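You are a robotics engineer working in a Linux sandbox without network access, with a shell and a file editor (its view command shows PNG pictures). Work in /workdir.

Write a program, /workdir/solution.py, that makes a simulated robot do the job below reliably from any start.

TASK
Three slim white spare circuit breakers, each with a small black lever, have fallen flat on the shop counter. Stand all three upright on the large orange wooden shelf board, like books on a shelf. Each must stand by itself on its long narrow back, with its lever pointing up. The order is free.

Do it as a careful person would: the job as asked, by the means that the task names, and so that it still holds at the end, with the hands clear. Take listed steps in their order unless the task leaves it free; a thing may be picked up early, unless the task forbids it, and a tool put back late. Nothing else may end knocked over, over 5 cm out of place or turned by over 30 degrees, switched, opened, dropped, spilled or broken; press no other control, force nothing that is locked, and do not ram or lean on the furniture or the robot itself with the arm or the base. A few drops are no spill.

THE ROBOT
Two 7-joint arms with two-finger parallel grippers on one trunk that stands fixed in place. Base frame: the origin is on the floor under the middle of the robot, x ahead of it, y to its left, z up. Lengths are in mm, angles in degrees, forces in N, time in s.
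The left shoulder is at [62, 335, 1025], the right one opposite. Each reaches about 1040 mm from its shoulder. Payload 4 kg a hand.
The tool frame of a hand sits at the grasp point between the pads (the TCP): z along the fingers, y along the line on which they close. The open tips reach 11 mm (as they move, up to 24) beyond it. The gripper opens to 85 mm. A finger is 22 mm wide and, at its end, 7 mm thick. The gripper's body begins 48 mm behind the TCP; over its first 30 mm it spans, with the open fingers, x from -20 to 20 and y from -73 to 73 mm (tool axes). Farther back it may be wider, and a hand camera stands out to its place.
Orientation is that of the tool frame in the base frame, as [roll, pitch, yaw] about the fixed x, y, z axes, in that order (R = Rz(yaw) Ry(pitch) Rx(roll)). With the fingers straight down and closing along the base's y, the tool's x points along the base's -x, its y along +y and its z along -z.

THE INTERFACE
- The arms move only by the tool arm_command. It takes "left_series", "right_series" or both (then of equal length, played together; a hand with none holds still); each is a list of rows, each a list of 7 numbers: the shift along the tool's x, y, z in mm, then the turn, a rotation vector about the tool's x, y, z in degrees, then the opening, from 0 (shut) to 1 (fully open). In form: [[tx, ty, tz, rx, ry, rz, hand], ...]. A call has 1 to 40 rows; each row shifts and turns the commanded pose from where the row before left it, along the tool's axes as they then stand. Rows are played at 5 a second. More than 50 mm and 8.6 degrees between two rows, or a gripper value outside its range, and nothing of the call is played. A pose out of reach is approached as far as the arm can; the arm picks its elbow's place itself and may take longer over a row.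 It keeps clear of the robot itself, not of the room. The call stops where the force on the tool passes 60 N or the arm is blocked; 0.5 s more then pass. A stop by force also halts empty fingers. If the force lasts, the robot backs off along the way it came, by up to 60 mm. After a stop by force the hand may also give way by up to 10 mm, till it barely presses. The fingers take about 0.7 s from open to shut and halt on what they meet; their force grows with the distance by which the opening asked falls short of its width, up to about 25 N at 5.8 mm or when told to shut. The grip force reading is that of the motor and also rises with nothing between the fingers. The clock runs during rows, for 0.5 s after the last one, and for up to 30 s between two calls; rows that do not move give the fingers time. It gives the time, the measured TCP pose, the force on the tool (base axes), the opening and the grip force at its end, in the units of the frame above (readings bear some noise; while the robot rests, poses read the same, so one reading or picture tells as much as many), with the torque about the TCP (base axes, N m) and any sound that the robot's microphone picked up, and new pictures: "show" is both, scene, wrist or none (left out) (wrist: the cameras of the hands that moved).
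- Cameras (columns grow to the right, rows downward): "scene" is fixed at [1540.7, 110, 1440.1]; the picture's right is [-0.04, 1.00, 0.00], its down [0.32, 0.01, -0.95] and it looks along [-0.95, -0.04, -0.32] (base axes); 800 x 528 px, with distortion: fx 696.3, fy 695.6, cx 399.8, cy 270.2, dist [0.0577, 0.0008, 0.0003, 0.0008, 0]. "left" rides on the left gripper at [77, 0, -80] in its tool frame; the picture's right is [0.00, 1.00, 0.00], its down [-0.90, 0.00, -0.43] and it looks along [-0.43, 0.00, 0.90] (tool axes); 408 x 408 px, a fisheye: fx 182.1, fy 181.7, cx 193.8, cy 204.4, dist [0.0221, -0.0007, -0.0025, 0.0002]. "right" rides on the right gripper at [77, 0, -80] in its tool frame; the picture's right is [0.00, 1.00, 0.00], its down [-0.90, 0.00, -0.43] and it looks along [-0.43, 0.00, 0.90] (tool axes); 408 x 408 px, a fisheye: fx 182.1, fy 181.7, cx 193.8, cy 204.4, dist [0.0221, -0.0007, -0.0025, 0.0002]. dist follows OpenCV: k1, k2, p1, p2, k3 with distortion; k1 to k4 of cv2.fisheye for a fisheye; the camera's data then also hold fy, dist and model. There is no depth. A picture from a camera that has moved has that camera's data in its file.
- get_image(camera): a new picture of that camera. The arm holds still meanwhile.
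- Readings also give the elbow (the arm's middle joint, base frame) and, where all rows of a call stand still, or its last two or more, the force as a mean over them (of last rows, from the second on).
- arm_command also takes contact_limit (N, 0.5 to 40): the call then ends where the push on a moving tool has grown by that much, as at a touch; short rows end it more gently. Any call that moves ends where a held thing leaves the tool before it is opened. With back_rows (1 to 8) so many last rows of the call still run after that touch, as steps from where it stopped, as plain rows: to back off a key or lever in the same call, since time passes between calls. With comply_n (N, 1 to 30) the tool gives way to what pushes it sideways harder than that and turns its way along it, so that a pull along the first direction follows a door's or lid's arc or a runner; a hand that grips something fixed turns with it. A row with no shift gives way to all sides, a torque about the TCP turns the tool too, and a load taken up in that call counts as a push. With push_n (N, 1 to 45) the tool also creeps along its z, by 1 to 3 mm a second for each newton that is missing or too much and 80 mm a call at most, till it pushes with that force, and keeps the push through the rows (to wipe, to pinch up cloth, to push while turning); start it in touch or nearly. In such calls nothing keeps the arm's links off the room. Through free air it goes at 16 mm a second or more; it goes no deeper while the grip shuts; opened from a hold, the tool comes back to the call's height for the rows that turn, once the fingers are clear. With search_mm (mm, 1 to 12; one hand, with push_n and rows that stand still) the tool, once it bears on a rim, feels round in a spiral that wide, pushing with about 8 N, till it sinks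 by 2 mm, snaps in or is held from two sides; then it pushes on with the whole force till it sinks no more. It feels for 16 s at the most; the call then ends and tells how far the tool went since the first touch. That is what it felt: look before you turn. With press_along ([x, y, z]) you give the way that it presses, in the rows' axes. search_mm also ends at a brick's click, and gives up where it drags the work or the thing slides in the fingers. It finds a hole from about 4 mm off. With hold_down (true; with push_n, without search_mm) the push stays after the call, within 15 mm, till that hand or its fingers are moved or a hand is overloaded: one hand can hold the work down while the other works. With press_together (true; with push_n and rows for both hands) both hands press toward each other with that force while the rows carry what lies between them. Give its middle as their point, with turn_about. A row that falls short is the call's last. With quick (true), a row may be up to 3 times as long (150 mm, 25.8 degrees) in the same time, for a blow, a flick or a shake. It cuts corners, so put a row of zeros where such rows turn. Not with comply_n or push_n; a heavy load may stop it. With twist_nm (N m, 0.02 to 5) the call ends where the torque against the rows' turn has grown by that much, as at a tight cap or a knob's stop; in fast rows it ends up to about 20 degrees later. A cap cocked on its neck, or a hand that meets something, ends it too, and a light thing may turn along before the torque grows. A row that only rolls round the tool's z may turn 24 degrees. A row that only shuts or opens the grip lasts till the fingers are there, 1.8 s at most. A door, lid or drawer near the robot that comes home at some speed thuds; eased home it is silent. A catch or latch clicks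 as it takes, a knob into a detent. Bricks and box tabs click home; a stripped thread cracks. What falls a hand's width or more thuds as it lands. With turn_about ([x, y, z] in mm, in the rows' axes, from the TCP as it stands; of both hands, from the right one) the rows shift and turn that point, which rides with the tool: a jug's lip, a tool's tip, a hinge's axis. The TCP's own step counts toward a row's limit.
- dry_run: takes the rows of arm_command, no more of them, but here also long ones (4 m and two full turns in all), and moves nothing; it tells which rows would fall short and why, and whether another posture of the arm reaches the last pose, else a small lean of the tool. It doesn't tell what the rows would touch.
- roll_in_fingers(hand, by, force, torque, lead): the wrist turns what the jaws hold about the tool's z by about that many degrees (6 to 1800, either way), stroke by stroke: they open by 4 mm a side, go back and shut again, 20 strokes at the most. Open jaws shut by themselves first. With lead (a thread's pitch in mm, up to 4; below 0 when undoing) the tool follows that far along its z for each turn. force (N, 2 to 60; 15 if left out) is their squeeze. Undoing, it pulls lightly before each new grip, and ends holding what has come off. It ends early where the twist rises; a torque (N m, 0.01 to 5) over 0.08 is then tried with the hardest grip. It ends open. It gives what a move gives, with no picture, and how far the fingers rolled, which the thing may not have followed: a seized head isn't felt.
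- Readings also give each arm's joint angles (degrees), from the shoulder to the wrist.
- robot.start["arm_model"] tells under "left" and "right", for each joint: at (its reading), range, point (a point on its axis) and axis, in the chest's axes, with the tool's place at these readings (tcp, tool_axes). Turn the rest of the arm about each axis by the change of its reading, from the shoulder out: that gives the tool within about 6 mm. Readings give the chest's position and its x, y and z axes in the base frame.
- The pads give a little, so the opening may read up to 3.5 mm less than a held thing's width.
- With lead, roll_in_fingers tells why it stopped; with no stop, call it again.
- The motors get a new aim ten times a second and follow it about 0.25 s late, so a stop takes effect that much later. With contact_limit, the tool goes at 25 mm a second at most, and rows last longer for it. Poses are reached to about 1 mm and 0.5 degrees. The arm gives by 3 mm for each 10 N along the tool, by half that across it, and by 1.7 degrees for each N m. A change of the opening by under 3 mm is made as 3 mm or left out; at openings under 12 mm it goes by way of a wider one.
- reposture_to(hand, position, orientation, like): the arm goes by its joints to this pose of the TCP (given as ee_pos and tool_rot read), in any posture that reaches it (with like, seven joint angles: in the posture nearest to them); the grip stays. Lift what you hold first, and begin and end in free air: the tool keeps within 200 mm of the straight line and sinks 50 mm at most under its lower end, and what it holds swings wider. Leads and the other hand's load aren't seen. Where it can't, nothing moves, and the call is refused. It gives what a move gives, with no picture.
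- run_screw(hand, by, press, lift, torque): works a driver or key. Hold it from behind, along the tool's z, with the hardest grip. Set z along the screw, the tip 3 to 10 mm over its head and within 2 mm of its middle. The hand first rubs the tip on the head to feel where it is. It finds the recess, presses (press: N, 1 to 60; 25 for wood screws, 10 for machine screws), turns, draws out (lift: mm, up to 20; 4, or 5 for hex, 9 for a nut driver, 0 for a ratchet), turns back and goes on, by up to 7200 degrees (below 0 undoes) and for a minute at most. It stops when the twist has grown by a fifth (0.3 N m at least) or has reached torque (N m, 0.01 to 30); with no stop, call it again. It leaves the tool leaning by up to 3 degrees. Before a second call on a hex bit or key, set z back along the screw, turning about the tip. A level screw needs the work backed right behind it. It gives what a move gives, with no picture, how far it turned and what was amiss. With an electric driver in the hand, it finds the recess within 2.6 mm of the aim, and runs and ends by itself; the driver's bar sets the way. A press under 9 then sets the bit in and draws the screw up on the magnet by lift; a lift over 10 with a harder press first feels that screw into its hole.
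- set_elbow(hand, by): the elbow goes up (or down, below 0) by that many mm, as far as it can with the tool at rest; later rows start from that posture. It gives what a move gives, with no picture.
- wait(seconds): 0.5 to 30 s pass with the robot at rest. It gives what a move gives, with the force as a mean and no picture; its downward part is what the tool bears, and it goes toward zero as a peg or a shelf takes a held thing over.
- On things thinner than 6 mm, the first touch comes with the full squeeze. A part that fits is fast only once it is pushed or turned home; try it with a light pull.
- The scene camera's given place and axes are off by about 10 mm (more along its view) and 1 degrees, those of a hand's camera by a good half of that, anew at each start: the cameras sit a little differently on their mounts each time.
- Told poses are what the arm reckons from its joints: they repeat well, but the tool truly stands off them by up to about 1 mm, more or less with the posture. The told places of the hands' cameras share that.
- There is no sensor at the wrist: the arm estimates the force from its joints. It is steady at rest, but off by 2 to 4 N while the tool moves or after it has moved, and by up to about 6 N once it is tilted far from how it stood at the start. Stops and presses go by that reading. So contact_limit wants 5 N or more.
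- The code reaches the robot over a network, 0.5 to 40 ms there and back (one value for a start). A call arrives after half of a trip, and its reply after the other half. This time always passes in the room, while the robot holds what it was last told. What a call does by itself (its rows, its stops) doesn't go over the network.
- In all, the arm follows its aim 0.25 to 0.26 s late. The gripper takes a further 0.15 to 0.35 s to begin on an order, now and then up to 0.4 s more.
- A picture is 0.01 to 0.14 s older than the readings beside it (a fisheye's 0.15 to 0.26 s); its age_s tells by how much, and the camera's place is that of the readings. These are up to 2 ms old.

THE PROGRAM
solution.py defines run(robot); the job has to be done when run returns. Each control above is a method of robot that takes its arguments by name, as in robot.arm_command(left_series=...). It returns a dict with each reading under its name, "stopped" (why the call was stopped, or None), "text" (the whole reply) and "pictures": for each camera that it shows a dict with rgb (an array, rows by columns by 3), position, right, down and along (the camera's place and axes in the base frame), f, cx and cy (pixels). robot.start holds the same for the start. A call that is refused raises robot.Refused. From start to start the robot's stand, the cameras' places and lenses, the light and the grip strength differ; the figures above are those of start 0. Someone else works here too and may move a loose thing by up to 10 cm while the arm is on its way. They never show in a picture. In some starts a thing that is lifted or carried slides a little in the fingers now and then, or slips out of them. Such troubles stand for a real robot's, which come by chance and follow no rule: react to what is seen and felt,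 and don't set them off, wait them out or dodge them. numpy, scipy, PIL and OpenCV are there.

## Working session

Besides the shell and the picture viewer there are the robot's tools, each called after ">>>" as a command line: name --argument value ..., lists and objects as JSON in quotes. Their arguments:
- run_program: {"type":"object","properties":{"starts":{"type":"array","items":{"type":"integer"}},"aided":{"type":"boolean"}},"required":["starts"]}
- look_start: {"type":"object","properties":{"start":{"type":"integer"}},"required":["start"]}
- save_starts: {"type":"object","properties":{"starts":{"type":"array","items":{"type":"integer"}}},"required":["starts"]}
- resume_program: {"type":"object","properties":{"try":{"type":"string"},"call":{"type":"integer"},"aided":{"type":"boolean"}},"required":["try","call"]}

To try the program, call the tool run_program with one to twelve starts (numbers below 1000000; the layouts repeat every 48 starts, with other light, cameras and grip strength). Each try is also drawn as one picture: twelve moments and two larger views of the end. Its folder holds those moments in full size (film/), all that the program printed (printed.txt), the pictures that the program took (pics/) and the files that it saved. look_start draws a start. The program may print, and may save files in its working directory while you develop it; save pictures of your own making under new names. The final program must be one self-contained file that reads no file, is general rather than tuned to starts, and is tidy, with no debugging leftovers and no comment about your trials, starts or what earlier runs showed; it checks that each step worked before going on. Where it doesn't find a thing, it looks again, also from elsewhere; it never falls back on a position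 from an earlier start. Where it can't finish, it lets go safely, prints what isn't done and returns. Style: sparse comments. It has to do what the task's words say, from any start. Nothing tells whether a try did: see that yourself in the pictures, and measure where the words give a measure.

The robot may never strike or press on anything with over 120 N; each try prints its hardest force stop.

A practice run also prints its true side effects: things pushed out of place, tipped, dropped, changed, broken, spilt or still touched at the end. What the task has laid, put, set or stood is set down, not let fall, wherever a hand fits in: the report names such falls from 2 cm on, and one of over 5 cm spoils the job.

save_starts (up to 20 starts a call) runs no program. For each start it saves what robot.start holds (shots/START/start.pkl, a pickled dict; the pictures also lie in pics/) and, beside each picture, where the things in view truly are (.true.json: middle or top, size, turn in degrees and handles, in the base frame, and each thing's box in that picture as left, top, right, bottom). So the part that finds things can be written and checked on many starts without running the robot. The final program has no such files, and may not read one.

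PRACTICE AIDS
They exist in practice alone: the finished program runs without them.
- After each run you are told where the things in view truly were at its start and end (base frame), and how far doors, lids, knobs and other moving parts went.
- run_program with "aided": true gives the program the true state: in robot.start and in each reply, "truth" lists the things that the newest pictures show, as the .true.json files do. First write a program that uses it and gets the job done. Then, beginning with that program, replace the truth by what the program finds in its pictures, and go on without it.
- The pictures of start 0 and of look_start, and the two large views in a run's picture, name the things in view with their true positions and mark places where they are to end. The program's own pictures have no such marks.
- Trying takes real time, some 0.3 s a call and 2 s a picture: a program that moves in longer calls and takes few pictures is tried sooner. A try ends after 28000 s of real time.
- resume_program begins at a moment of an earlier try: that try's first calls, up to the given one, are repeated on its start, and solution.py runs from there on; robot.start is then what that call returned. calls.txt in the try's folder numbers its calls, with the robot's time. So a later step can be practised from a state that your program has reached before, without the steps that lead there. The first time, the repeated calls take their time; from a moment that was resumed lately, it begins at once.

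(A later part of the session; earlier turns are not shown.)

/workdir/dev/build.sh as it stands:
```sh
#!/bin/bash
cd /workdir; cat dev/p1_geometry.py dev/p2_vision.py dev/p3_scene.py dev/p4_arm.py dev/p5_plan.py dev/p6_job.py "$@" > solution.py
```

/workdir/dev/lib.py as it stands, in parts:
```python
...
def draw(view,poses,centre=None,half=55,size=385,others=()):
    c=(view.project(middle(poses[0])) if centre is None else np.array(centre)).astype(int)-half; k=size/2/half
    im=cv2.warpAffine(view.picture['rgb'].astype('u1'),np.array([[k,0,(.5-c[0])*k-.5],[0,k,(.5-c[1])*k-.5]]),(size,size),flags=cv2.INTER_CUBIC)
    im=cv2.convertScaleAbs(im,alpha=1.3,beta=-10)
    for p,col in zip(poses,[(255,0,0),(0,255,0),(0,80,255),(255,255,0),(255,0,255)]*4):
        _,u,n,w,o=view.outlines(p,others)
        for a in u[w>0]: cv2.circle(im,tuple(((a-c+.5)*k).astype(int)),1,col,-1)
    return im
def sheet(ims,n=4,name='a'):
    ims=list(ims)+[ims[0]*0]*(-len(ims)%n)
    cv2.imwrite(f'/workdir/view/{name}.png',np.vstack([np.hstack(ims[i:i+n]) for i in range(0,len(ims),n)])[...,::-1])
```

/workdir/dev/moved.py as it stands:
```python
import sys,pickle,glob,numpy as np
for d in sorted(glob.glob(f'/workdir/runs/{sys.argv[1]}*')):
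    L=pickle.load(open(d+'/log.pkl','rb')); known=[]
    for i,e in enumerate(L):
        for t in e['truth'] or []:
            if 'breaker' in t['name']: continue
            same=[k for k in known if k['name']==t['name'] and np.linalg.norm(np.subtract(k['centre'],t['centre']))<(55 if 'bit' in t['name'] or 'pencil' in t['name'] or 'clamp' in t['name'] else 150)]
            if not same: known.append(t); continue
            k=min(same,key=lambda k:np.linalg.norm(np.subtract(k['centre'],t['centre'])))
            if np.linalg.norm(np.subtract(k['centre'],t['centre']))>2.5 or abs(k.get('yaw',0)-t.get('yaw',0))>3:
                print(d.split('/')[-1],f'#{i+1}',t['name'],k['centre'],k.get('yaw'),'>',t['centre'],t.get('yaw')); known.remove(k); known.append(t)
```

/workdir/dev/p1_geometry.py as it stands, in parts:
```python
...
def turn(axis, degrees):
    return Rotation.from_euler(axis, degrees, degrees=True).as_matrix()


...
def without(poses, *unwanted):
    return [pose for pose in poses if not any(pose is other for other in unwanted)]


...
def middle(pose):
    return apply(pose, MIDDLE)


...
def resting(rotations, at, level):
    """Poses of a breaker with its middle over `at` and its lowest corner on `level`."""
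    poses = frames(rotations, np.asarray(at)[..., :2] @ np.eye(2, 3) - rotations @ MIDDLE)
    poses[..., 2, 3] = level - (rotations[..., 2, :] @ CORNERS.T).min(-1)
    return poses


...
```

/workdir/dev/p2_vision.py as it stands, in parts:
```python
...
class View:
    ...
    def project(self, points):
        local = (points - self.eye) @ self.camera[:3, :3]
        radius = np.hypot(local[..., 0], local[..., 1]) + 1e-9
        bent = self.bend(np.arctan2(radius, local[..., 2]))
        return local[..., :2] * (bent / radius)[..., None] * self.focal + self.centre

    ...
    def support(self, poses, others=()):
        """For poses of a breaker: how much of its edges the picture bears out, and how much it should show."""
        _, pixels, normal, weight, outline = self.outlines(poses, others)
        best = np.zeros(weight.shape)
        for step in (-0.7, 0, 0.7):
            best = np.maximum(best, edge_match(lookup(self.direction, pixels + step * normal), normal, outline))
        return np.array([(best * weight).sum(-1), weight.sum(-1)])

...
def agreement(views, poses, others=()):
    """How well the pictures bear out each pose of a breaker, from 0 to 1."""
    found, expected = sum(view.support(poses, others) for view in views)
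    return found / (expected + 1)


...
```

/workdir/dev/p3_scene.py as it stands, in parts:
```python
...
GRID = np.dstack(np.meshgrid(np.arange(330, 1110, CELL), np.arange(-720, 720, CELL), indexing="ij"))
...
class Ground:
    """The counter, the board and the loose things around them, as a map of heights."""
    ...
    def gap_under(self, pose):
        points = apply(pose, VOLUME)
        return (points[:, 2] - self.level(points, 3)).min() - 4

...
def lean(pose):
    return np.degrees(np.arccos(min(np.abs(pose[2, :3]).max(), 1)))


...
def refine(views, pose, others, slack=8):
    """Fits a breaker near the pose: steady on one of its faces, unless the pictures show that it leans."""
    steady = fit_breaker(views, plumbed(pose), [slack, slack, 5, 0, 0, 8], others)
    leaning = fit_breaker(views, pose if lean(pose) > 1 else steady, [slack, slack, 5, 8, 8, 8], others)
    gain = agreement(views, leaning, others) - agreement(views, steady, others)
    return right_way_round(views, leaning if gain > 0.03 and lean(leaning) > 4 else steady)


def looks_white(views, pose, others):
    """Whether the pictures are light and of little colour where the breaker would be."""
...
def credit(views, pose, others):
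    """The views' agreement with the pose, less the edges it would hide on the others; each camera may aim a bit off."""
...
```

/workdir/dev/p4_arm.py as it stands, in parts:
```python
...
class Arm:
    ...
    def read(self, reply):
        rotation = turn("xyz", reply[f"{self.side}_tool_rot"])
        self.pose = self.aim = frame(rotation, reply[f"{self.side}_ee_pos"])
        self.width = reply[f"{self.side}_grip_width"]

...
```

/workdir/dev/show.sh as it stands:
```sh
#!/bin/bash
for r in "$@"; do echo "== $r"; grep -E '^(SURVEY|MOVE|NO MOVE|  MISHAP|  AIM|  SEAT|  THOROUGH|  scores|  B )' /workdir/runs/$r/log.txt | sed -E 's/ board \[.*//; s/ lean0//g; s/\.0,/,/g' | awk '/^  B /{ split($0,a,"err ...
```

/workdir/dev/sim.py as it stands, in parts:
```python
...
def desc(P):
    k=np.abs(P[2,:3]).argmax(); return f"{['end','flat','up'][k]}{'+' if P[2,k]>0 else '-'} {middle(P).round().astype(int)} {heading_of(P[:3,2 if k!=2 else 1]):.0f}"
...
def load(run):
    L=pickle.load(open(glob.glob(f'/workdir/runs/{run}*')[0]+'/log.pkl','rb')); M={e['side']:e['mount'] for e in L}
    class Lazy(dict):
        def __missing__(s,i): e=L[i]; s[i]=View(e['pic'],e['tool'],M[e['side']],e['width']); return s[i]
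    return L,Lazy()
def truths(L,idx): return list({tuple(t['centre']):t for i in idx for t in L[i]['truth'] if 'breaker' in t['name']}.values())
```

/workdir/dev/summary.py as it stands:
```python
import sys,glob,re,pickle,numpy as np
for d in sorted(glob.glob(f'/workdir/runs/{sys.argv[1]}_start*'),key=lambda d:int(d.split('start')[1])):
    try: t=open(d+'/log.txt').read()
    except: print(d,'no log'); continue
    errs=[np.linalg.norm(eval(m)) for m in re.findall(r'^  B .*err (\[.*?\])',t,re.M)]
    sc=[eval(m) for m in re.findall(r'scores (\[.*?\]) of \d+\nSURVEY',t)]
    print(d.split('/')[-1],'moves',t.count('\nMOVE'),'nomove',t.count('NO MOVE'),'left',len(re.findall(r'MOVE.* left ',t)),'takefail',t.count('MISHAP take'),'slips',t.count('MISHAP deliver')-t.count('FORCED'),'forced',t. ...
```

>>> run_program --starts '[24,33,34,35,36,37,38,39]' --aided true

```text
start 24: the program ran to its end; ended at 295 s after 129 calls; force stops 0; side effects: none; picture: runs/015_start24/film.png
truly, at the start (base frame, mm): spare breaker middle [800.0, -56.0, 1069.0], turned -90.0 degrees; veneered shelf board middle [748.0, 355.0, 1084.0], turned -130.0 degrees; spare breaker middle [750.0, -196.0, 1069.0], turned -90.0 degrees; spare breaker middle [600.0, -236.0, 1069.0], turned -90.0 degrees; screw case middle [514.0, 3.0, 1074.0], turned -130.0 degrees; drill bit middle [548.0, 173.0, 1063.0], turned -160.0 degrees; drill bit middle [611.0, 125.0, 1063.0], turned -130.0 degrees; bit pack middle [643.0, -6.0, 1065.0], turned -125.0 degrees; wire coil middle [545.0, -475.0, 1085.0], turned -70.0 degrees
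truly, at the end (base frame, mm): spare breaker middle [668.0, 255.0, 1128.0], turned 50.0 degrees; veneered shelf board middle [748.0, 355.0, 1084.0], turned -130.0 degrees; spare breaker middle [706.0, 305.0, 1128.0], turned 50.0 degrees; spare breaker middle [688.0, 281.0, 1128.0], turned 50.0 degrees; screw bag middle [539.0, 582.0, 1080.0], turned -125.0 degrees; wall plug bag middle [683.0, 585.0, 1107.0], turned -130.0 degrees; bit pack middle [643.0, -6.0, 1065.0], turned -125.0 degrees; wire coil middle [545.0, -475.0, 1085.0], turned -70.0 degrees; screw case middle [514.0, 3.0, 1074.0], turned -130.0 degrees; drill bit middle [548.0, 173.0, 1063.0], turned -160.0 degrees; first bar clamp release middle [626.0, 702.0, 1072.0], slid to -0.0 (shut 0.0, open 5.0); drill bit middle [611.0, 125.0, 1063.0], turned -130.0 degrees; first bar clamp jaw middle [613.0, 741.0, 1072.0], slid to 0.0 (shut -44.0, open 130.0); knotted carrier bag middle [720.0, -540.0, 1122.0], turned -110.0 degrees; bar clamp middle [614.0, 701.0, 1072.0], turned -152.0 degrees; carpenter pencil middle [500.0, 785.0, 1063.0], turned -102.0 degrees
truly, parts that move: first bar clamp release slides from 0 (shut) to 5 (open) mm: -0 at the start, -0 to -0 on the way, -0 at the end; first bar clamp jaw slides from -44 (shut) to 130 (open) mm: 0 at the start, 0 to 0 on the way, 0 at the end; first bar clamp trigger turns from 0 (shut) to 20 (open) degrees: -0 at the start, -0 to -0 on the way, -0 at the end
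All three breakers stand on the board.

start 33: the program ran to its end; ended at 2485 s after 669 calls; force stops 0; side effects: none; picture: runs/015_start33/film.png
truly, at the start (base frame, mm): spare breaker middle [800.0, -106.0, 1069.0], turned -90.0 degrees; veneered shelf board middle [748.0, 305.0, 1084.0], turned -130.0 degrees; spare breaker middle [750.0, -246.0, 1069.0], turned -90.0 degrees; spare breaker middle [600.0, -286.0, 1069.0], turned -90.0 degrees; drill bit middle [548.0, 123.0, 1063.0], turned -160.0 degrees; screw case middle [514.0, -47.0, 1074.0], turned -130.0 degrees; drill bit middle [611.0, 75.0, 1063.0], turned -130.0 degrees; bit pack middle [643.0, -56.0, 1065.0], turned -125.0 degrees; wire coil middle [545.0, -525.0, 1085.0], turned -70.0 degrees
truly, at the end (base frame, mm): spare breaker middle [707.0, 256.0, 1128.0], turned 50.0 degrees; veneered shelf board middle [748.0, 305.0, 1084.0], turned -130.0 degrees; spare breaker middle [733.0, 43.0, 1112.0], turned 27.0 degrees; spare breaker middle [687.0, 232.0, 1128.0], turned 50.0 degrees; screw bag middle [539.0, 532.0, 1080.0], turned -125.0 degrees; wall plug bag middle [683.0, 535.0, 1107.0], turned -130.0 degrees; screw case middle [514.0, -47.0, 1074.0], turned -130.0 degrees; bit pack middle [643.0, -56.0, 1065.0], turned -125.0 degrees; plywood offcut middle [746.0, 317.0, 1068.0], turned -132.0 degrees; first bar clamp release middle [626.0, 652.0, 1072.0], slid to -0.0 (shut 0.0, open 5.0); first bar clamp jaw middle [613.0, 691.0, 1072.0], slid to 0.0 (shut -44.0, open 130.0); wire coil middle [545.0, -525.0, 1085.0], turned -70.0 degrees; bar clamp middle [614.0, 651.0, 1072.0], turned -152.0 degrees; drill bit middle [548.0, 123.0, 1063.0],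 turned -160.0 degrees; carpenter pencil middle [500.0, 735.0, 1063.0], turned -102.0 degrees; drill bit middle [611.0, 75.0, 1063.0], turned -130.0 degrees
truly, parts that move: first bar clamp release slides from 0 (shut) to 5 (open) mm: -0 at the start, -0 to -0 on the way, -0 at the end; first bar clamp jaw slides from -44 (shut) to 130 (open) mm: 0 at the start, 0 to 0 on the way, 0 at the end; first bar clamp trigger turns from 0 (shut) to 20 (open) degrees: -0 at the start, -0 to -0 on the way, -0 at the end
Not done: only 2 of 3 breakers stand on the board (2 are in sight).

start 34: the program ran to its end; ended at 1948 s after 527 calls; force stops 0; side effects: none; picture: runs/015_start34/film.png
truly, at the start (base frame, mm): spare breaker middle [800.0, -106.0, 1069.0], turned -90.0 degrees; veneered shelf board middle [748.0, 305.0, 1084.0], turned -130.0 degrees; spare breaker middle [750.0, -246.0, 1069.0], turned -90.0 degrees; spare breaker middle [600.0, -286.0, 1069.0], turned -90.0 degrees; screw case middle [514.0, -47.0, 1074.0], turned -130.0 degrees; drill bit middle [548.0, 123.0, 1063.0], turned -160.0 degrees; drill bit middle [611.0, 75.0, 1063.0], turned -130.0 degrees; bit pack middle [643.0, -56.0, 1065.0], turned -125.0 degrees; wire coil middle [545.0, -525.0, 1085.0], turned -70.0 degrees
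truly, at the end (base frame, mm): spare breaker middle [698.0, 249.0, 1128.0], turned 50.0 degrees; veneered shelf board middle [748.0, 305.0, 1084.0], turned -130.0 degrees; spare breaker middle [678.0, 225.0, 1128.0], turned -129.0 degrees; spare breaker middle [825.0, 77.0, 1096.0], turned 162.0 degrees; screw bag middle [539.0, 532.0, 1080.0], turned -125.0 degrees; wall plug bag middle [683.0, 535.0, 1107.0], turned -130.0 degrees; screw case middle [514.0, -47.0, 1074.0], turned -130.0 degrees; bit pack middle [643.0, -56.0, 1065.0], turned -125.0 degrees; plywood offcut middle [746.0, 317.0, 1068.0], turned -132.0 degrees; first bar clamp release middle [626.0, 652.0, 1072.0], slid to -0.0 (shut 0.0, open 5.0); first bar clamp jaw middle [613.0, 691.0, 1072.0], slid to 0.0 (shut -44.0, open 130.0); wire coil middle [545.0, -525.0, 1085.0], turned -70.0 degrees; bar clamp middle [614.0, 651.0, 1072.0], turned -152.0 degrees; drill bit middle [548.0, 123.0, 1063.0], turned -160.0 degrees; drill bit middle [611.0, 75.0, 1063.0], turned -130.0 degrees; first bar clamp trigger middle [611.0, 745.0, 1072.0], turned to -0.0 degrees (shut 0.0, open 20.0)
truly, parts that move: first bar clamp release slides from 0 (shut) to 5 (open) mm: -0 at the start, -0 to -0 on the way, -0 at the end; first bar clamp jaw slides from -44 (shut) to 130 (open) mm: 0 at the start, 0 to 0 on the way, 0 at the end; first bar clamp trigger turns from 0 (shut) to 20 (open) degrees: -0 at the start, -0 to -0 on the way, -0 at the end
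Not done: only 2 of 3 breakers stand on the board (2 are in sight).

start 35: the program ran to its end; ended at 976 s after 413 calls; force stops 0; side effects: none; picture: runs/015_start35/film.png
truly, at the start (base frame, mm): spare breaker middle [800.0, -106.0, 1069.0], turned -90.0 degrees; veneered shelf board middle [748.0, 305.0, 1084.0], turned -130.0 degrees; spare breaker middle [750.0, -246.0, 1069.0], turned -90.0 degrees; spare breaker middle [600.0, -286.0, 1069.0], turned -90.0 degrees; drill bit middle [548.0, 123.0, 1063.0], turned -160.0 degrees; screw case middle [514.0, -47.0, 1074.0], turned -130.0 degrees; drill bit middle [611.0, 75.0, 1063.0], turned -130.0 degrees; bit pack middle [643.0, -56.0, 1065.0], turned -125.0 degrees; wire coil middle [545.0, -525.0, 1085.0], turned -70.0 degrees
truly, at the end (base frame, mm): spare breaker middle [663.0, 207.0, 1128.0], turned 50.0 degrees; veneered shelf board middle [748.0, 305.0, 1084.0], turned -130.0 degrees; spare breaker middle [706.0, 256.0, 1128.0], turned 50.0 degrees; spare breaker middle [684.0, 232.0, 1128.0], turned -130.0 degrees; screw bag middle [539.0, 532.0, 1080.0], turned -125.0 degrees; wall plug bag middle [683.0, 535.0, 1107.0], turned -130.0 degrees; screw case middle [514.0, -47.0, 1074.0], turned -130.0 degrees; bit pack middle [643.0, -56.0, 1065.0], turned -125.0 degrees; first bar clamp release middle [626.0, 652.0, 1072.0], slid to -0.0 (shut 0.0, open 5.0); first bar clamp jaw middle [613.0, 691.0, 1072.0], slid to 0.0 (shut -44.0, open 130.0); wire coil middle [545.0, -525.0, 1085.0], turned -70.0 degrees; bar clamp middle [614.0, 651.0, 1072.0], turned -152.0 degrees; drill bit middle [548.0, 123.0, 1063.0], turned -160.0 degrees; drill bit middle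 [611.0, 75.0, 1063.0], turned -130.0 degrees; carpenter pencil middle [500.0, 735.0, 1063.0], turned -102.0 degrees; tool belt middle [864.0, 604.0, 1122.0], turned -132.0 degrees
truly, parts that move: first bar clamp release slides from 0 (shut) to 5 (open) mm: -0 at the start, -0 to -0 on the way, -0 at the end; first bar clamp jaw slides from -44 (shut) to 130 (open) mm: 0 at the start, 0 to 0 on the way, 0 at the end; first bar clamp trigger turns from 0 (shut) to 20 (open) degrees: -0 at the start, -0 to -0 on the way, -0 at the end
All three breakers stand on the board.

start 36: the program ran to its end; ended at 340 s after 155 calls; force stops 0; side effects: none; picture: runs/015_start36/film.png
truly, at the start (base frame, mm): spare breaker middle [800.0, -106.0, 1069.0], turned -90.0 degrees; veneered shelf board middle [748.0, 305.0, 1084.0], turned -130.0 degrees; spare breaker middle [750.0, -246.0, 1069.0], turned -90.0 degrees; spare breaker middle [600.0, -286.0, 1069.0], turned -90.0 degrees; drill bit middle [548.0, 123.0, 1063.0], turned -160.0 degrees; screw case middle [514.0, -47.0, 1074.0], turned -130.0 degrees; drill bit middle [611.0, 75.0, 1063.0], turned -130.0 degrees; bit pack middle [643.0, -56.0, 1065.0], turned -125.0 degrees; wire coil middle [545.0, -525.0, 1085.0], turned -70.0 degrees
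truly, at the end (base frame, mm): spare breaker middle [664.0, 210.0, 1128.0], turned 50.0 degrees; veneered shelf board middle [748.0, 305.0, 1084.0], turned -130.0 degrees; spare breaker middle [685.0, 234.0, 1128.0], turned 49.0 degrees; spare breaker middle [705.0, 257.0, 1128.0], turned 50.0 degrees; screw bag middle [539.0, 532.0, 1080.0], turned -125.0 degrees; wall plug bag middle [683.0, 535.0, 1107.0], turned -130.0 degrees; screw case middle [514.0, -47.0, 1074.0], turned -130.0 degrees; bit pack middle [643.0, -56.0, 1065.0], turned -125.0 degrees; first bar clamp release middle [626.0, 652.0, 1072.0], slid to -0.0 (shut 0.0, open 5.0); first bar clamp jaw middle [613.0, 691.0, 1072.0], slid to 0.0 (shut -44.0, open 130.0); wire coil middle [545.0, -525.0, 1085.0], turned -70.0 degrees; bar clamp middle [614.0, 651.0, 1072.0], turned -152.0 degrees; drill bit middle [548.0, 123.0, 1063.0], turned -160.0 degrees; carpenter pencil middle [500.0, 735.0, 1063.0], turned -102.0 degrees; drill bit middle [611.0, 75.0, 1063.0], turned -130.0 degrees; tool belt middle [864.0, 604.0, 1122.0], turned -132.0 degrees
truly, parts that move: first bar clamp release slides from 0 (shut) to 5 (open) mm: -0 at the start, -0 to -0 on the way, -0 at the end; first bar clamp jaw slides from -44 (shut) to 130 (open) mm: 0 at the start, 0 to 0 on the way, 0 at the end; first bar clamp trigger turns from 0 (shut) to 20 (open) degrees: -0 at the start, -0 to -0 on the way, -0 at the end
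All three breakers stand on the board.

start 37: the program ran to its end; ended at 349 s after 148 calls; force stops 0; side effects: none; picture: runs/015_start37/film.png
truly, at the start (base frame, mm): spare breaker middle [800.0, -106.0, 1069.0], turned -90.0 degrees; veneered shelf board middle [748.0, 305.0, 1084.0], turned -130.0 degrees; spare breaker middle [750.0, -246.0, 1069.0], turned -90.0 degrees; spare breaker middle [600.0, -286.0, 1069.0], turned -90.0 degrees; drill bit middle [548.0, 123.0, 1063.0], turned -160.0 degrees; screw case middle [514.0, -47.0, 1074.0], turned -130.0 degrees; drill bit middle [611.0, 75.0, 1063.0], turned -130.0 degrees; bit pack middle [643.0, -56.0, 1065.0], turned -125.0 degrees; wire coil middle [545.0, -525.0, 1085.0], turned -70.0 degrees
truly, at the end (base frame, mm): spare breaker middle [688.0, 231.0, 1128.0], turned 50.0 degrees; veneered shelf board middle [748.0, 305.0, 1084.0], turned -130.0 degrees; spare breaker middle [669.0, 206.0, 1128.0], turned 51.0 degrees; spare breaker middle [707.0, 256.0, 1128.0], turned 50.0 degrees; screw bag middle [539.0, 532.0, 1080.0], turned -125.0 degrees; wall plug bag middle [683.0, 535.0, 1107.0], turned -130.0 degrees; screw case middle [514.0, -47.0, 1074.0], turned -130.0 degrees; bit pack middle [643.0, -56.0, 1065.0], turned -125.0 degrees; plywood offcut middle [746.0, 317.0, 1068.0], turned -132.0 degrees; first bar clamp release middle [626.0, 652.0, 1072.0], slid to -0.0 (shut 0.0, open 5.0); first bar clamp jaw middle [613.0, 691.0, 1072.0], slid to 0.0 (shut -44.0, open 130.0); wire coil middle [545.0, -525.0, 1085.0], turned -70.0 degrees; bar clamp middle [614.0, 651.0, 1072.0], turned -152.0 degrees; drill bit middle [548.0, 123.0, 1063.0],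 turned -160.0 degrees; carpenter pencil middle [500.0, 735.0, 1063.0], turned -102.0 degrees; drill bit middle [611.0, 75.0, 1063.0], turned -130.0 degrees
truly, parts that move: first bar clamp release slides from 0 (shut) to 5 (open) mm: -0 at the start, -0 to -0 on the way, -0 at the end; first bar clamp jaw slides from -44 (shut) to 130 (open) mm: 0 at the start, 0 to 0 on the way, 0 at the end; first bar clamp trigger turns from 0 (shut) to 20 (open) degrees: -0 at the start, -0 to -0 on the way, -0 at the end
All three breakers stand on the board.

start 38: the program ran to its end; ended at 295 s after 134 calls; force stops 0; side effects: none; picture: runs/015_start38/film.png
truly, at the start (base frame, mm): spare breaker middle [800.0, -106.0, 1069.0], turned -90.0 degrees; veneered shelf board middle [748.0, 305.0, 1084.0], turned -130.0 degrees; spare breaker middle [750.0, -246.0, 1069.0], turned -90.0 degrees; spare breaker middle [600.0, -286.0, 1069.0], turned -90.0 degrees; screw case middle [514.0, -47.0, 1074.0], turned -130.0 degrees; drill bit middle [548.0, 123.0, 1063.0], turned -160.0 degrees; drill bit middle [611.0, 75.0, 1063.0], turned -130.0 degrees; bit pack middle [643.0, -56.0, 1065.0], turned -125.0 degrees
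truly, at the end (base frame, mm): spare breaker middle [658.0, 200.0, 1128.0], turned 51.0 degrees; veneered shelf board middle [748.0, 305.0, 1084.0], turned -130.0 degrees; spare breaker middle [680.0, 219.0, 1128.0], turned 50.0 degrees; spare breaker middle [702.0, 243.0, 1128.0], turned 42.0 degrees; screw bag middle [539.0, 532.0, 1080.0], turned -125.0 degrees; wall plug bag middle [683.0, 535.0, 1107.0], turned -130.0 degrees; screw case middle [514.0, -47.0, 1074.0], turned -130.0 degrees; bit pack middle [643.0, -56.0, 1065.0], turned -125.0 degrees; plywood offcut middle [746.0, 317.0, 1068.0], turned -132.0 degrees; first bar clamp release middle [626.0, 652.0, 1072.0], slid to -0.0 (shut 0.0, open 5.0); first bar clamp jaw middle [613.0, 691.0, 1072.0], slid to 0.0 (shut -44.0, open 130.0); wire coil middle [545.0, -525.0, 1085.0], turned -70.0 degrees; bar clamp middle [614.0, 651.0, 1072.0], turned -152.0 degrees; drill bit middle [548.0, 123.0, 1063.0], turned -160.0 degrees; drill bit middle [611.0, 75.0, 1063.0], turned -130.0 degrees; tool belt middle [864.0, 604.0, 1122.0], turned -132.0 degrees
truly, parts that move: first bar clamp release slides from 0 (shut) to 5 (open) mm: -0 at the start, -0 to -0 on the way, -0 at the end; first bar clamp jaw slides from -44 (shut) to 130 (open) mm: 0 at the start, 0 to 0 on the way, 0 at the end; first bar clamp trigger turns from 0 (shut) to 20 (open) degrees: -0 at the start, -0 to -0 on the way, -0 at the end
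All three breakers stand on the board.

start 39: the program ran to its end; ended at 566 s after 237 calls; force stops 0; side effects: none; picture: runs/015_start39/film.png
truly, at the start (base frame, mm): spare breaker middle [800.0, -106.0, 1069.0], turned -90.0 degrees; veneered shelf board middle [748.0, 305.0, 1084.0], turned -130.0 degrees; spare breaker middle [750.0, -246.0, 1069.0], turned -90.0 degrees; spare breaker middle [600.0, -286.0, 1069.0], turned -90.0 degrees; drill bit middle [548.0, 123.0, 1063.0], turned -160.0 degrees; screw case middle [514.0, -47.0, 1074.0], turned -130.0 degrees; drill bit middle [611.0, 75.0, 1063.0], turned -130.0 degrees; bit pack middle [643.0, -56.0, 1065.0], turned -125.0 degrees
truly, at the end (base frame, mm): spare breaker middle [677.0, 213.0, 1128.0], turned 51.0 degrees; veneered shelf board middle [748.0, 305.0, 1084.0], turned -130.0 degrees; spare breaker middle [704.0, 256.0, 1128.0], turned 50.0 degrees; spare breaker middle [657.0, 187.0, 1128.0], turned -130.0 degrees; screw bag middle [539.0, 532.0, 1080.0], turned -125.0 degrees; wall plug bag middle [683.0, 535.0, 1107.0], turned -130.0 degrees; screw case middle [514.0, -47.0, 1074.0], turned -130.0 degrees; bit pack middle [643.0, -56.0, 1065.0], turned -125.0 degrees; first bar clamp release middle [626.0, 652.0, 1072.0], slid to -0.0 (shut 0.0, open 5.0); first bar clamp jaw middle [613.0, 691.0, 1072.0], slid to 0.0 (shut -44.0, open 130.0); wire coil middle [545.0, -525.0, 1085.0], turned -70.0 degrees; bar clamp middle [614.0, 651.0, 1072.0], turned -152.0 degrees; drill bit middle [548.0, 123.0, 1063.0], turned -160.0 degrees; drill bit middle [611.0, 75.0, 1063.0], turned -130.0 degrees; tool belt middle [864.0, 604.0, 1122.0], turned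 -132.0 degrees; carpenter pencil middle [518.0, 788.0, 1063.0], turned -138.0 degrees
truly, parts that move: first bar clamp release slides from 0 (shut) to 5 (open) mm: -0 at the start, -0 to -0 on the way, -0 at the end; first bar clamp jaw slides from -44 (shut) to 130 (open) mm: 0 at the start, 0 to 0 on the way, 0 at the end; first bar clamp trigger turns from 0 (shut) to 20 (open) degrees: -0 at the start, -0 to -0 on the way, -0 at the end
All three breakers stand on the board.
```

```bash
cd /workdir && dev/build.sh; python dev/summary.py 015; python dev/moved.py 015
```

```text
015_start24 moves 7 nomove 0 left 0 takefail 0 slips 0 forced 0 aimfail 1 thorough 0 lean 0 bad 0 minscore 0.6 | All three breakers stand on the board.
015_start33 moves 24 nomove 1 left 1 takefail 0 slips 2 forced 5 aimfail 0 thorough 20 lean 0 bad 0 minscore 0.56 | Not done: only 2 of 3 breakers stand on the board (2 are in sight).
015_start34 moves 17 nomove 2 left 5 takefail 0 slips 3 forced 5 aimfail 1 thorough 16 lean 0 bad 0 minscore 0.49 | Not done: only 2 of 3 breakers stand on the board (2 are in sight).
015_start35 moves 23 nomove 0 left 1 takefail 1 slips 3 forced 5 aimfail 0 thorough 0 lean 7 bad 1 minscore 0.55 | All three breakers stand on the board.
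015_start36 moves 8 nomove 0 left 0 takefail 0 slips 0 forced 1 aimfail 0 thorough 0 lean 0 bad 0 minscore 0.61 | All three breakers stand on the board.
015_start37 moves 8 nomove 0 left 0 takefail 0 slips 0 forced 1 aimfail 1 thorough 0 lean 0 bad 0 minscore 0.61 | All three breakers stand on the board.
015_start38 moves 7 nomove 0 left 0 takefail 0 slips 1 forced 1 aimfail 0 thorough 0 lean 0 bad 0 minscore 0.59 | All three breakers stand on the board.
015_start39 moves 13 nomove 0 left 5 takefail 0 slips 0 forced 5 aimfail 1 thorough 0 lean 0 bad 1 minscore 0.57 | All three breakers stand on the board.
```

```bash
cd /workdir; ls -la runs/015_start33 runs/015_start34 | grep -E 'pkl|film|pics'; for s in 33 34; do dev/show.sh 015_start$s | sed -E 's/ b10[0-9.]+//g; s/ cam [-0-9.>]+//' | cut -c1-170 | awk '/THOROUGH/&&!t{t=NR} {l[NR]=$0} END{for(i=t-12;i<t+14;i++)print l[i]}'; echo; done; grep -c MOVE runs/015_start33/log.txt; grep -E 'MOVE' runs/015_start33/log.txt | tail -12 | sed -E 's/ b1[01][0-9.]+//g; s/ cam [-0-9.>]+//; s/ lean0//g' | cut -c1-150
```

```text
drwxr-xr-x  2 agent agent      4096 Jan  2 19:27 film
-rw-r--r--  1 agent agent   1414113 Jan  1  1970 film.png
-rw-r--r--  1 agent agent 122117980 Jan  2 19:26 log.pkl
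drwxr-xr-x  2 agent agent     20480 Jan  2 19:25 pics
drwxr-xr-x  2 agent agent     4096 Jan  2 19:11 film
-rw-r--r--  1 agent agent  1408125 Jan  1  1970 film.png
-rw-r--r--  1 agent agent 95485764 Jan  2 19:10 log.pkl
drwxr-xr-x  2 agent agent    20480 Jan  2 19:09 pics
  AIM #16 flat+ [745.5, -268, 1068.5] h-116 err [-0.2, -0.3, -0.5] true t90 y-116.0
  MISHAP deliver FORCED DROP at [ 739.  -16. 1141.]
  scores [0.8, 0.71] of 3
  scores [0.8, 0.71, 0.56] of 63
  scores [0.8, 0.71, 0.56] of 121
SURVEY #19 34s counter 1059.4
MOVE 0s done0 c4.7 left w18 q0.7 tilt 60>60 | up+ [736.9, 35.2, 1089.4] h-162 > up+ [706.5, 256.2, 1121.9] h-130
  AIM #20 up+ [735.9, 34.9, 1091.0] h-161 err [-0.1, 0.9, 1.0] true t0 y18.0
  MISHAP deliver FORCED DROP at [ 722.   78. 1153.]
  scores [0.79, 0.73] of 2
  scores [0.79, 0.73] of 55
  scores [0.79, 0.73] of 109
  THOROUGH
  scores [0.79, 0.72] of 2
  scores [0.79, 0.72] of 52
  scores [0.79, 0.72] of 106
SURVEY #30 105s counter 1059.4
MOVE 3s done0 c8.8 right w65 q0.7 tilt 15>15 | flat+ [684.5, -155.3, 1068.4] h-71 > flat+ [666, -216, 1068.4] h-105
  AIM #31 flat+ [684.6, -155, 1069.8] h-71 err [-0.4, 0.3, 0.8] true t90 y-76.0
  scores [0.81, 0.72] of 2
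  scores [0.81, 0.72] of 52
  scores [0.81, 0.72] of 105
  THOROUGH
  scores [0.78, 0.72] of 2
  scores [0.78, 0.72] of 52
  scores [0.78, 0.72] of 105

  scores [0.74, 0.65, 0.59] of 56
SURVEY #3 16s counter 1061.1
MOVE 7s done0 c8.6 right w65 q0.7 tilt 15>15 | flat+ [600.7, -279.2, 1070.1] h-90 > flat+ [618, -216, 1070.1] h-105
  AIM #4 flat+ [600.3, -280.4, 1070.2] h-90 err [0.3, -0.4, 1.2] true t90 y-90.0
  scores [0.82, 0.73, 0.69] of 3
SURVEY #7 2s counter 1061.1
MOVE 0s done0 c5.3 right w44 q1.3 tilt 30>60 | flat+ [618.8, -215.3, 1070.1] h-105 > up+ [705.3, 255.7, 1123.8] h-130
  AIM #8 flat+ [618.9, -215.4, 1067.9] h-105 err [0.3, 0.8, -1.1] true t90 y-105.0
  MISHAP deliver FORCED DROP at [ 734.   77. 1153.]
  scores [0.74, 0.7] of 2
  scores [0.74, 0.7] of 54
  scores [0.74, 0.7] of 101
  THOROUGH
  scores [0.74, 0.71] of 2
  scores [0.74, 0.71] of 61
  scores [0.74, 0.71] of 115
SURVEY #18 115s counter 1061.1
MOVE 3s done0 c8.8 right w65 q0.8 tilt 30>30 | flat+ [750.5, -239.9, 1070.1] h-90 > flat+ [666, -216, 1070.1] h-105
  AIM #19 flat+ [749.5, -240.5, 1069.4] h-90 err [-0.5, -0.5, 0.4] true t90 y-90.0
  scores [0.79, 0.68] of 2
  scores [0.79, 0.68] of 58
  scores [0.79, 0.68] of 107
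  THOROUGH
  scores [0.77, 0.68] of 2
  scores [0.77, 0.68] of 60
  scores [0.77, 0.68] of 114

25
MOVE 3s done0 c7.3 right w0 q2.1 tilt 30>30 | flat+ [712.4, -109.3, 1068.4] h-64 > flat+ [712.4, -139.3, 1068.4] h-64
MOVE 3s done0 c7.3 right w0 q2.1 tilt 30>30 | flat+ [712.3, -109.2, 1068.4] h-64 > flat+ [712.3, -139.2, 1068.4] h-64
MOVE 3s done0 c7.3 right w0 q2.1 tilt 30>30 | flat+ [712.3, -109.6, 1068.4] h-64 > flat+ [712.3, -139.6, 1068.4] h-64
MOVE 3s done0 c9.7 right w65 q0.8 tilt 30>30 | flat+ [714.1, -120.8, 1068.4] h-66 > flat+ [690.0, -192.0, 1068.4] h-105
MOVE 0s done0 c5.4 right w44 q1.3 tilt 30>60 | flat+ [689.7, -192.5, 1068.4] h-105 > up+ [706.2, 256.1, 1121.9] h-130
MOVE 3s done0 c7.9 right w0 q2.1 tilt 30>30 | flat+ [747.7, -42.9, 1068.4] h-24 > flat+ [727.0, -120.2, 1068.4] h-24
MOVE 3s done0 c9.6 right w65 q0.9 tilt 45>45 | flat+ [829.6, -113.1, 1068.4] h-96 > flat+ [738.0, -264.0, 1068.4] h-120
MOVE 1s done0 c5.5 right w44 q1.3 tilt 30>60 | flat+ [740.1, -265.4, 1068.4] h-120 > up+ [706.4, 256.4, 1121.9] h-130
MOVE 0s done0 c5.8 right w44 q1.3 tilt 30>60 | flat+ [747.0, -251.6, 1068.4] h-115 > up+ [706.4, 256.1, 1121.9] h-130
MOVE 2s done1 c9.2 right w65 q0.9 tilt 45>45 | flat+ [730.9, -107.2, 1068.4] h-23 > flat+ [738.0, -144.0, 1068.4] h-120
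MOVE 0s done1 c5.6 right w44 q1.3 tilt 30>60 | flat+ [740.2, -144.4, 1068.4] h-119 > up+ [685.7, 231.4, 1121.9] h-130
NO MOVE
```

```bash
cd /workdir && cat > dev/t21.py <<'EOF'
exec(open('dev/sim.py').read())
ims=[]; keep={}
for run,idx,at in (('015_start33',range(23,30),(733,43,1110)),('015_start34',range(11,18),(734,77,1110))):
    L,V=load(run); print(run,[(t['centre'],t['yaw'],t['tilt'],t['foot_top_z']) for t in truths(L,idx)])
    for i in idx: ims.append(draw(V[i],[],centre=V[i].project(np.array(at,float)),half=45,size=250))
    keep[run]=L[:idx[-1]+1]
L,V=load('015_start34'); idx=range(len(L)-7,len(L)); print([(t['centre'],t['yaw'],t['tilt'],t['foot_top_z']) for t in truths(L,idx)])
for i in idx: ims.append(draw(V[i],[],centre=V[i].project(np.array((825,77,1096.))),half=45,size=250))
sheet(ims,7)
EOF
python dev/t21.py
```

```text
015_start33 [([800.0, -106.0, 1069.0], -90.0, 90, [1060.0, 1078.0]), ([733.0, 43.0, 1112.0], 27.0, 33, [1060.0, 1164.0]), ([687.0, -161.0, 1069.0], -76.0, 90, [1060.0, 1078.0])]
015_start34 [([800.0, -106.0, 1069.0], -90.0, 90, [1060.0, 1078.0]), ([750.0, -246.0, 1069.0], -90.0, 90, [1060.0, 1078.0]), ([877.0, -44.0, 1100.0], 48.0, 90, [1060.0, 1140.0])]
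[([698.0, 249.0, 1128.0], 50.0, 0, [1092.0, 1164.0]), ([678.0, 225.0, 1128.0], -129.0, 0, [1092.0, 1164.0]), ([825.0, 77.0, 1096.0], 162.0, 0, [1060.0, 1132.0])]
```

View /workdir/view/a.png

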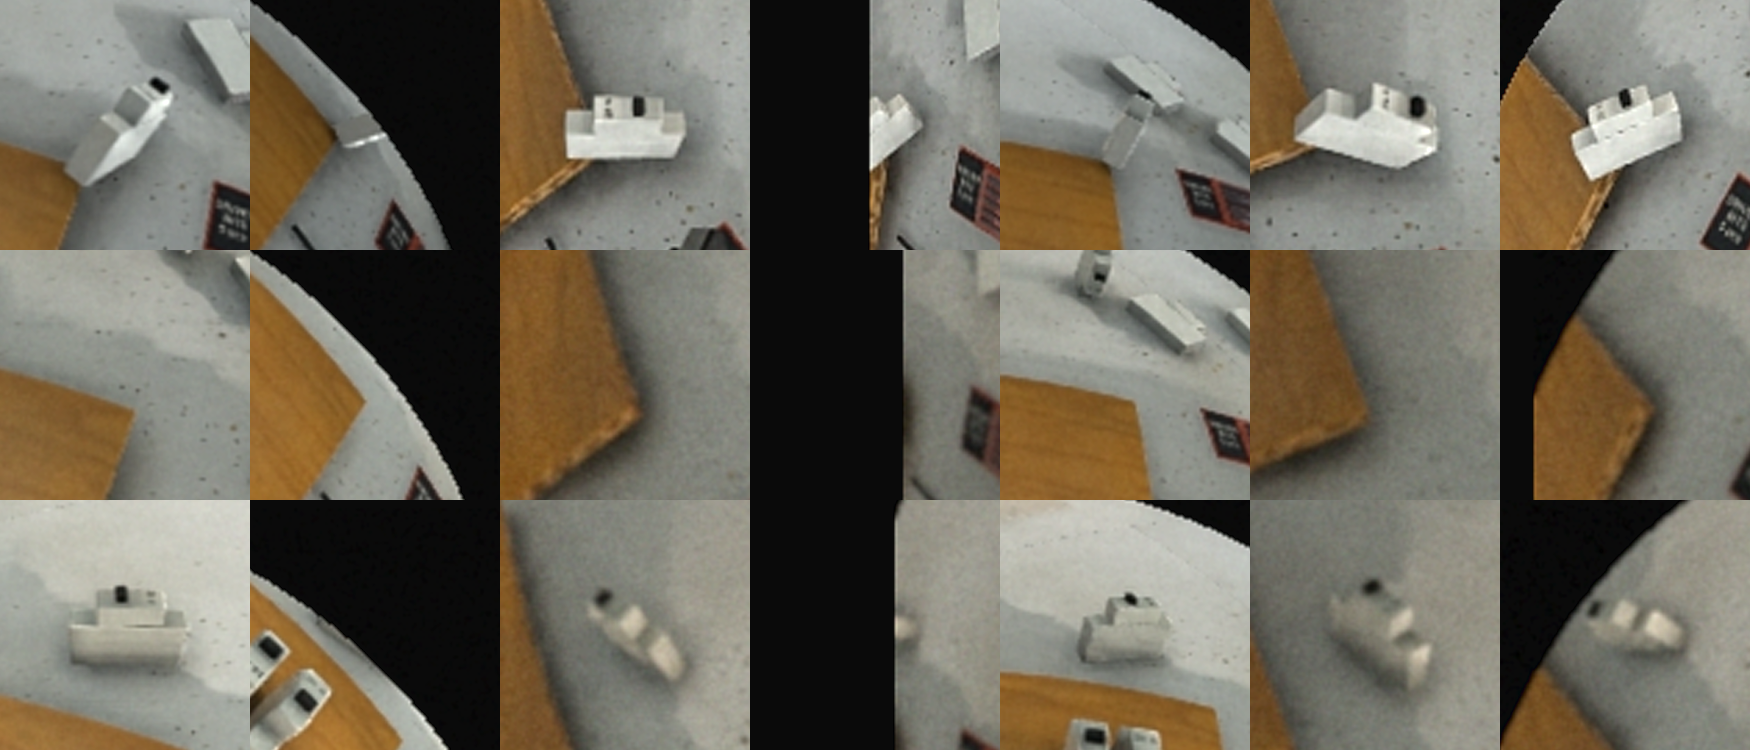

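```bash
cd /workdir && cat > dev/t22.py <<'EOF'
exec(open('dev/sim.py').read())
def state(L,i):
    e=L[i]; D=pickle.load(open('dev/data8.pkl','rb'))
    G=Ground(e['ground'][0],GRID[...,0]<440,*e['ground'][1:]); return G,e['breakers']
cases=[]
L,V=load('015_start33'); cases.append(([V[i] for i in range(23,30)],*state(L,29),[resting(turn('z',h)@turn('y',b),np.array([735,47,0.]),1060) for h in (27,207) for b in (33,-33)]))
L,V=load('015_start34'); cases.append(([V[i] for i in range(11,18)],*state(L,17),[resting(turn('z',h)@turn('y',90),np.array([877,-44,0.])-6*turn('z',h)[:,0],1060) for h in (48,228)]))
n=len(L); cases.append(([V[i] for i in range(n-7,n)],*state(L,n-1),[resting(turn('z',h),np.array([825,77,0.]),1060) for h in (72,252)]))
pickle.dump([([(v.picture,v.tool,np.linalg.inv(v.tool)@v.camera) for v in c[0]],c[1].counter,c[1].board,c[1].half,c[2],c[3]) for c in cases],open('dev/lost.pkl','wb'))
ims=[]
for views,G,B,T in cases:
    R=[refine(views,t,B) for t in T]; P=max(R,key=lambda p:agreement(views,p,B))
    print(desc(P),'lean %.0f gap %.0f'%(lean(P),G.gap_under(P)),'agree %.2f credit %.2f'%(agreement(views,P,B),credit(views,P,B)),'white',looks_white(views,P,B),'3 views: %.2f'%credit(views[4:],P,B))
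    print('   per view',[(round(float(agreement([v],P,B)),2),int(v.support(P,B)[1]),int(np.linalg.norm(v.eye-middle(P)))) for v in views])
    print('   others',[round(credit(views,b,without(B,b)),2) for b in B])
    ims+=[draw(v,[P],half=35,size=250) for v in views]
sheet(ims,7)
EOF
python dev/t22.py; dev/show.sh 015_start34 | grep -E 'MOVE|MISHAP|AIM|  B' | sed -E 's/ b1[01][0-9.]+//g; s/ cam [-0-9.>]+//' | cut -c1-160 | tail -32
```

```text
up+ [ 737   48 1102] -60 lean 0 gap 13 agree 0.18 credit 0.20 white True 3 views: 0.22
   per view [(0.19, 44, 352), (0.17, 3, 492), (0.2, 43, 361), (0.08, 29, 558), (0.26, 34, 494), (0.11, 36, 329), (0.2, 38, 417)]
   others [np.float64(0.69), np.float64(0.62)]
end+ [ 882  -40 1101] -136 lean 0 gap -0 agree 0.19 credit 0.20 white True 3 views: 0.22
   per view [(0.16, 35, 459), (0.0, 0, 624), (0.16, 40, 356), (0.19, 11, 544), (0.12, 17, 610), (0.21, 41, 381), (0.25, 18, 429)]
   others [np.float64(0.64), np.float64(0.61)]
up+ [ 825   77 1094] -18 lean 0 gap 3 agree 0.42 credit 0.42 white True 3 views: 0.40
   per view [(0.37, 42, 382), (0.0, 0, 516), (0.48, 37, 389), (0.25, 3, 610), (0.39, 34, 503), (0.37, 43, 369), (0.49, 16, 468)]
   others [np.float64(0.62), np.float64(0.62)]
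MOVE 3s done0 c9.0 right w65 q0.9 tilt 45>45 | flat+ [800, -99.9, 1070.1] h-90 > flat+ [738, -144, 1070.1] h-120
  AIM #52 flat+ [799.6, -100.7, 1069.7] h-90 err [-0.4, -0.7, 0.7] true t90 y-90.0
  MISHAP deliver stopped in row 11 (right hand): the held thing left the tool; the commanded pose is now the measured one
MOVE 0s done0 c7.2 right w44 q1.3 tilt 45>45 | flat+ [770.4, -122.8, 1070.1] h-112 > up+ [696.6, 246.3, 1123.8] h-130
  AIM #63 flat+ [770.3, -124.7, 1068.7] h-113 err [-0, -2.3, -0.3] true t90 y-80.0
MOVE 3s done1 c9.9 left w18 q0.7 tilt 60>30 | end- [881.6, -47.6, 1101.1] h139 > up+ [642.3, 229.7, 1123.8] h50
  AIM #69 end- [881.5, -50.7, 1097.1] h138 err [0.1, -2.7, -2.9] true t90 y48.0
  MISHAP deliver FORCED DROP at [ 794.   86. 1144.]
MOVE 2s done1 c10.6 right w44 q1.3 tilt 30>30 | flat- [713, 33.5, 1070.1] h-138 > flat- [786, -72, 1070.1] h180
  AIM #80 flat- [712.9, 33.1, 1069.3] h-138 err [-0.6, 0.1, 0.3] true t90 y42.0
MOVE 0s done1 c5.7 left w44 q1.3 tilt 45>45 | flat- [785.1, -71.2, 1070.1] h-180 > up+ [677.3, 224.3, 1123.8] h50
  AIM #91 flat- [785.1, -71.8, 1070.3] h-180 err [0.1, 0.1, 1.3] true t90 y0.0
  MISHAP deliver stopped in row 6 (left hand): the held thing left the tool; the commanded pose is now the measured one
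MOVE 0s done1 c5.7 left w44 q1.3 tilt 45>45 | flat- [786.9, -70.7, 1070.1] h-180 > up+ [677.3, 224.2, 1123.8] h50
  AIM #102 flat- [786.9, -71.1, 1070.0] h-179 err [-0.1, -0.2, 1.0] true t90 y1.0
  MISHAP deliver FORCED DROP at [ 759.  -12. 1142.]
MOVE 2s done1 c7.5 right w0 q2.2 tilt 45>45 | flat- [757.9, 21.2, 1070.1] h157 > flat- [728.9, 29, 1070.1] h157
  AIM #113 flat- [757, 20.5, 1070.5] h157 err [-0.5, -0.1, 1.5] true t90 y-23.0
MOVE 1s done1 c8.7 right w65 q0.9 tilt 45>45 | flat- [730.8, 30.4, 1070.1] h157 > flat- [786, -72, 1070.1] h150
  AIM #124 flat- [729.9, 28.7, 1069.5] h157 err [-0.6, -0.9, 0.5] true t90 y-23.0
MOVE 0s done1 c5.3 left w44 q1.3 tilt 45>45 | flat- [786.1, -70.3, 1070.1] h150 > up+ [677.5, 224.3, 1123.8] h50
  AIM #135 flat- [785.9, -71.1, 1070.0] h150 err [-0.3, -0.1, 1.0] true t90 y-30.0
  MISHAP deliver FORCED DROP at [ 738.   18. 1149.]
MOVE 2s done1 c10.5 right w45 q2.6 tilt 45>45 | flat+ [753.9, 42.2, 1070.1] h121 > flat+ [786, -72, 1070.1] h120
  AIM #146 flat+ [753.4, 41.8, 1069.7] h120 err [0.4, 0, 0.7] true t90 y-61.0
  MISHAP deliver stopped in row 6 (right hand): the held thing left the tool; the commanded pose is now the measured one
MOVE 2s done1 c10.5 right w45 q2.6 tilt 45>45 | flat+ [752.1, 42, 1070.1] h123 > flat+ [786, -72, 1070.1] h135
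  AIM #157 flat+ [751.8, 41.7, 1069.9] h122 err [0.6, -0.3, 0.9] true t90 y-58.0
MOVE 0s done1 c5.4 left w44 q1.3 tilt 45>45 | flat- [787.8, -70.9, 1070.1] h135 > up+ [677.5, 224.3, 1123.8] h50
  AIM #168 flat- [787, -71.7, 1070.1] h135 err [-0.3, -0.4, 1.1] true t90 y-45.0
NO MOVE
NO MOVE
```

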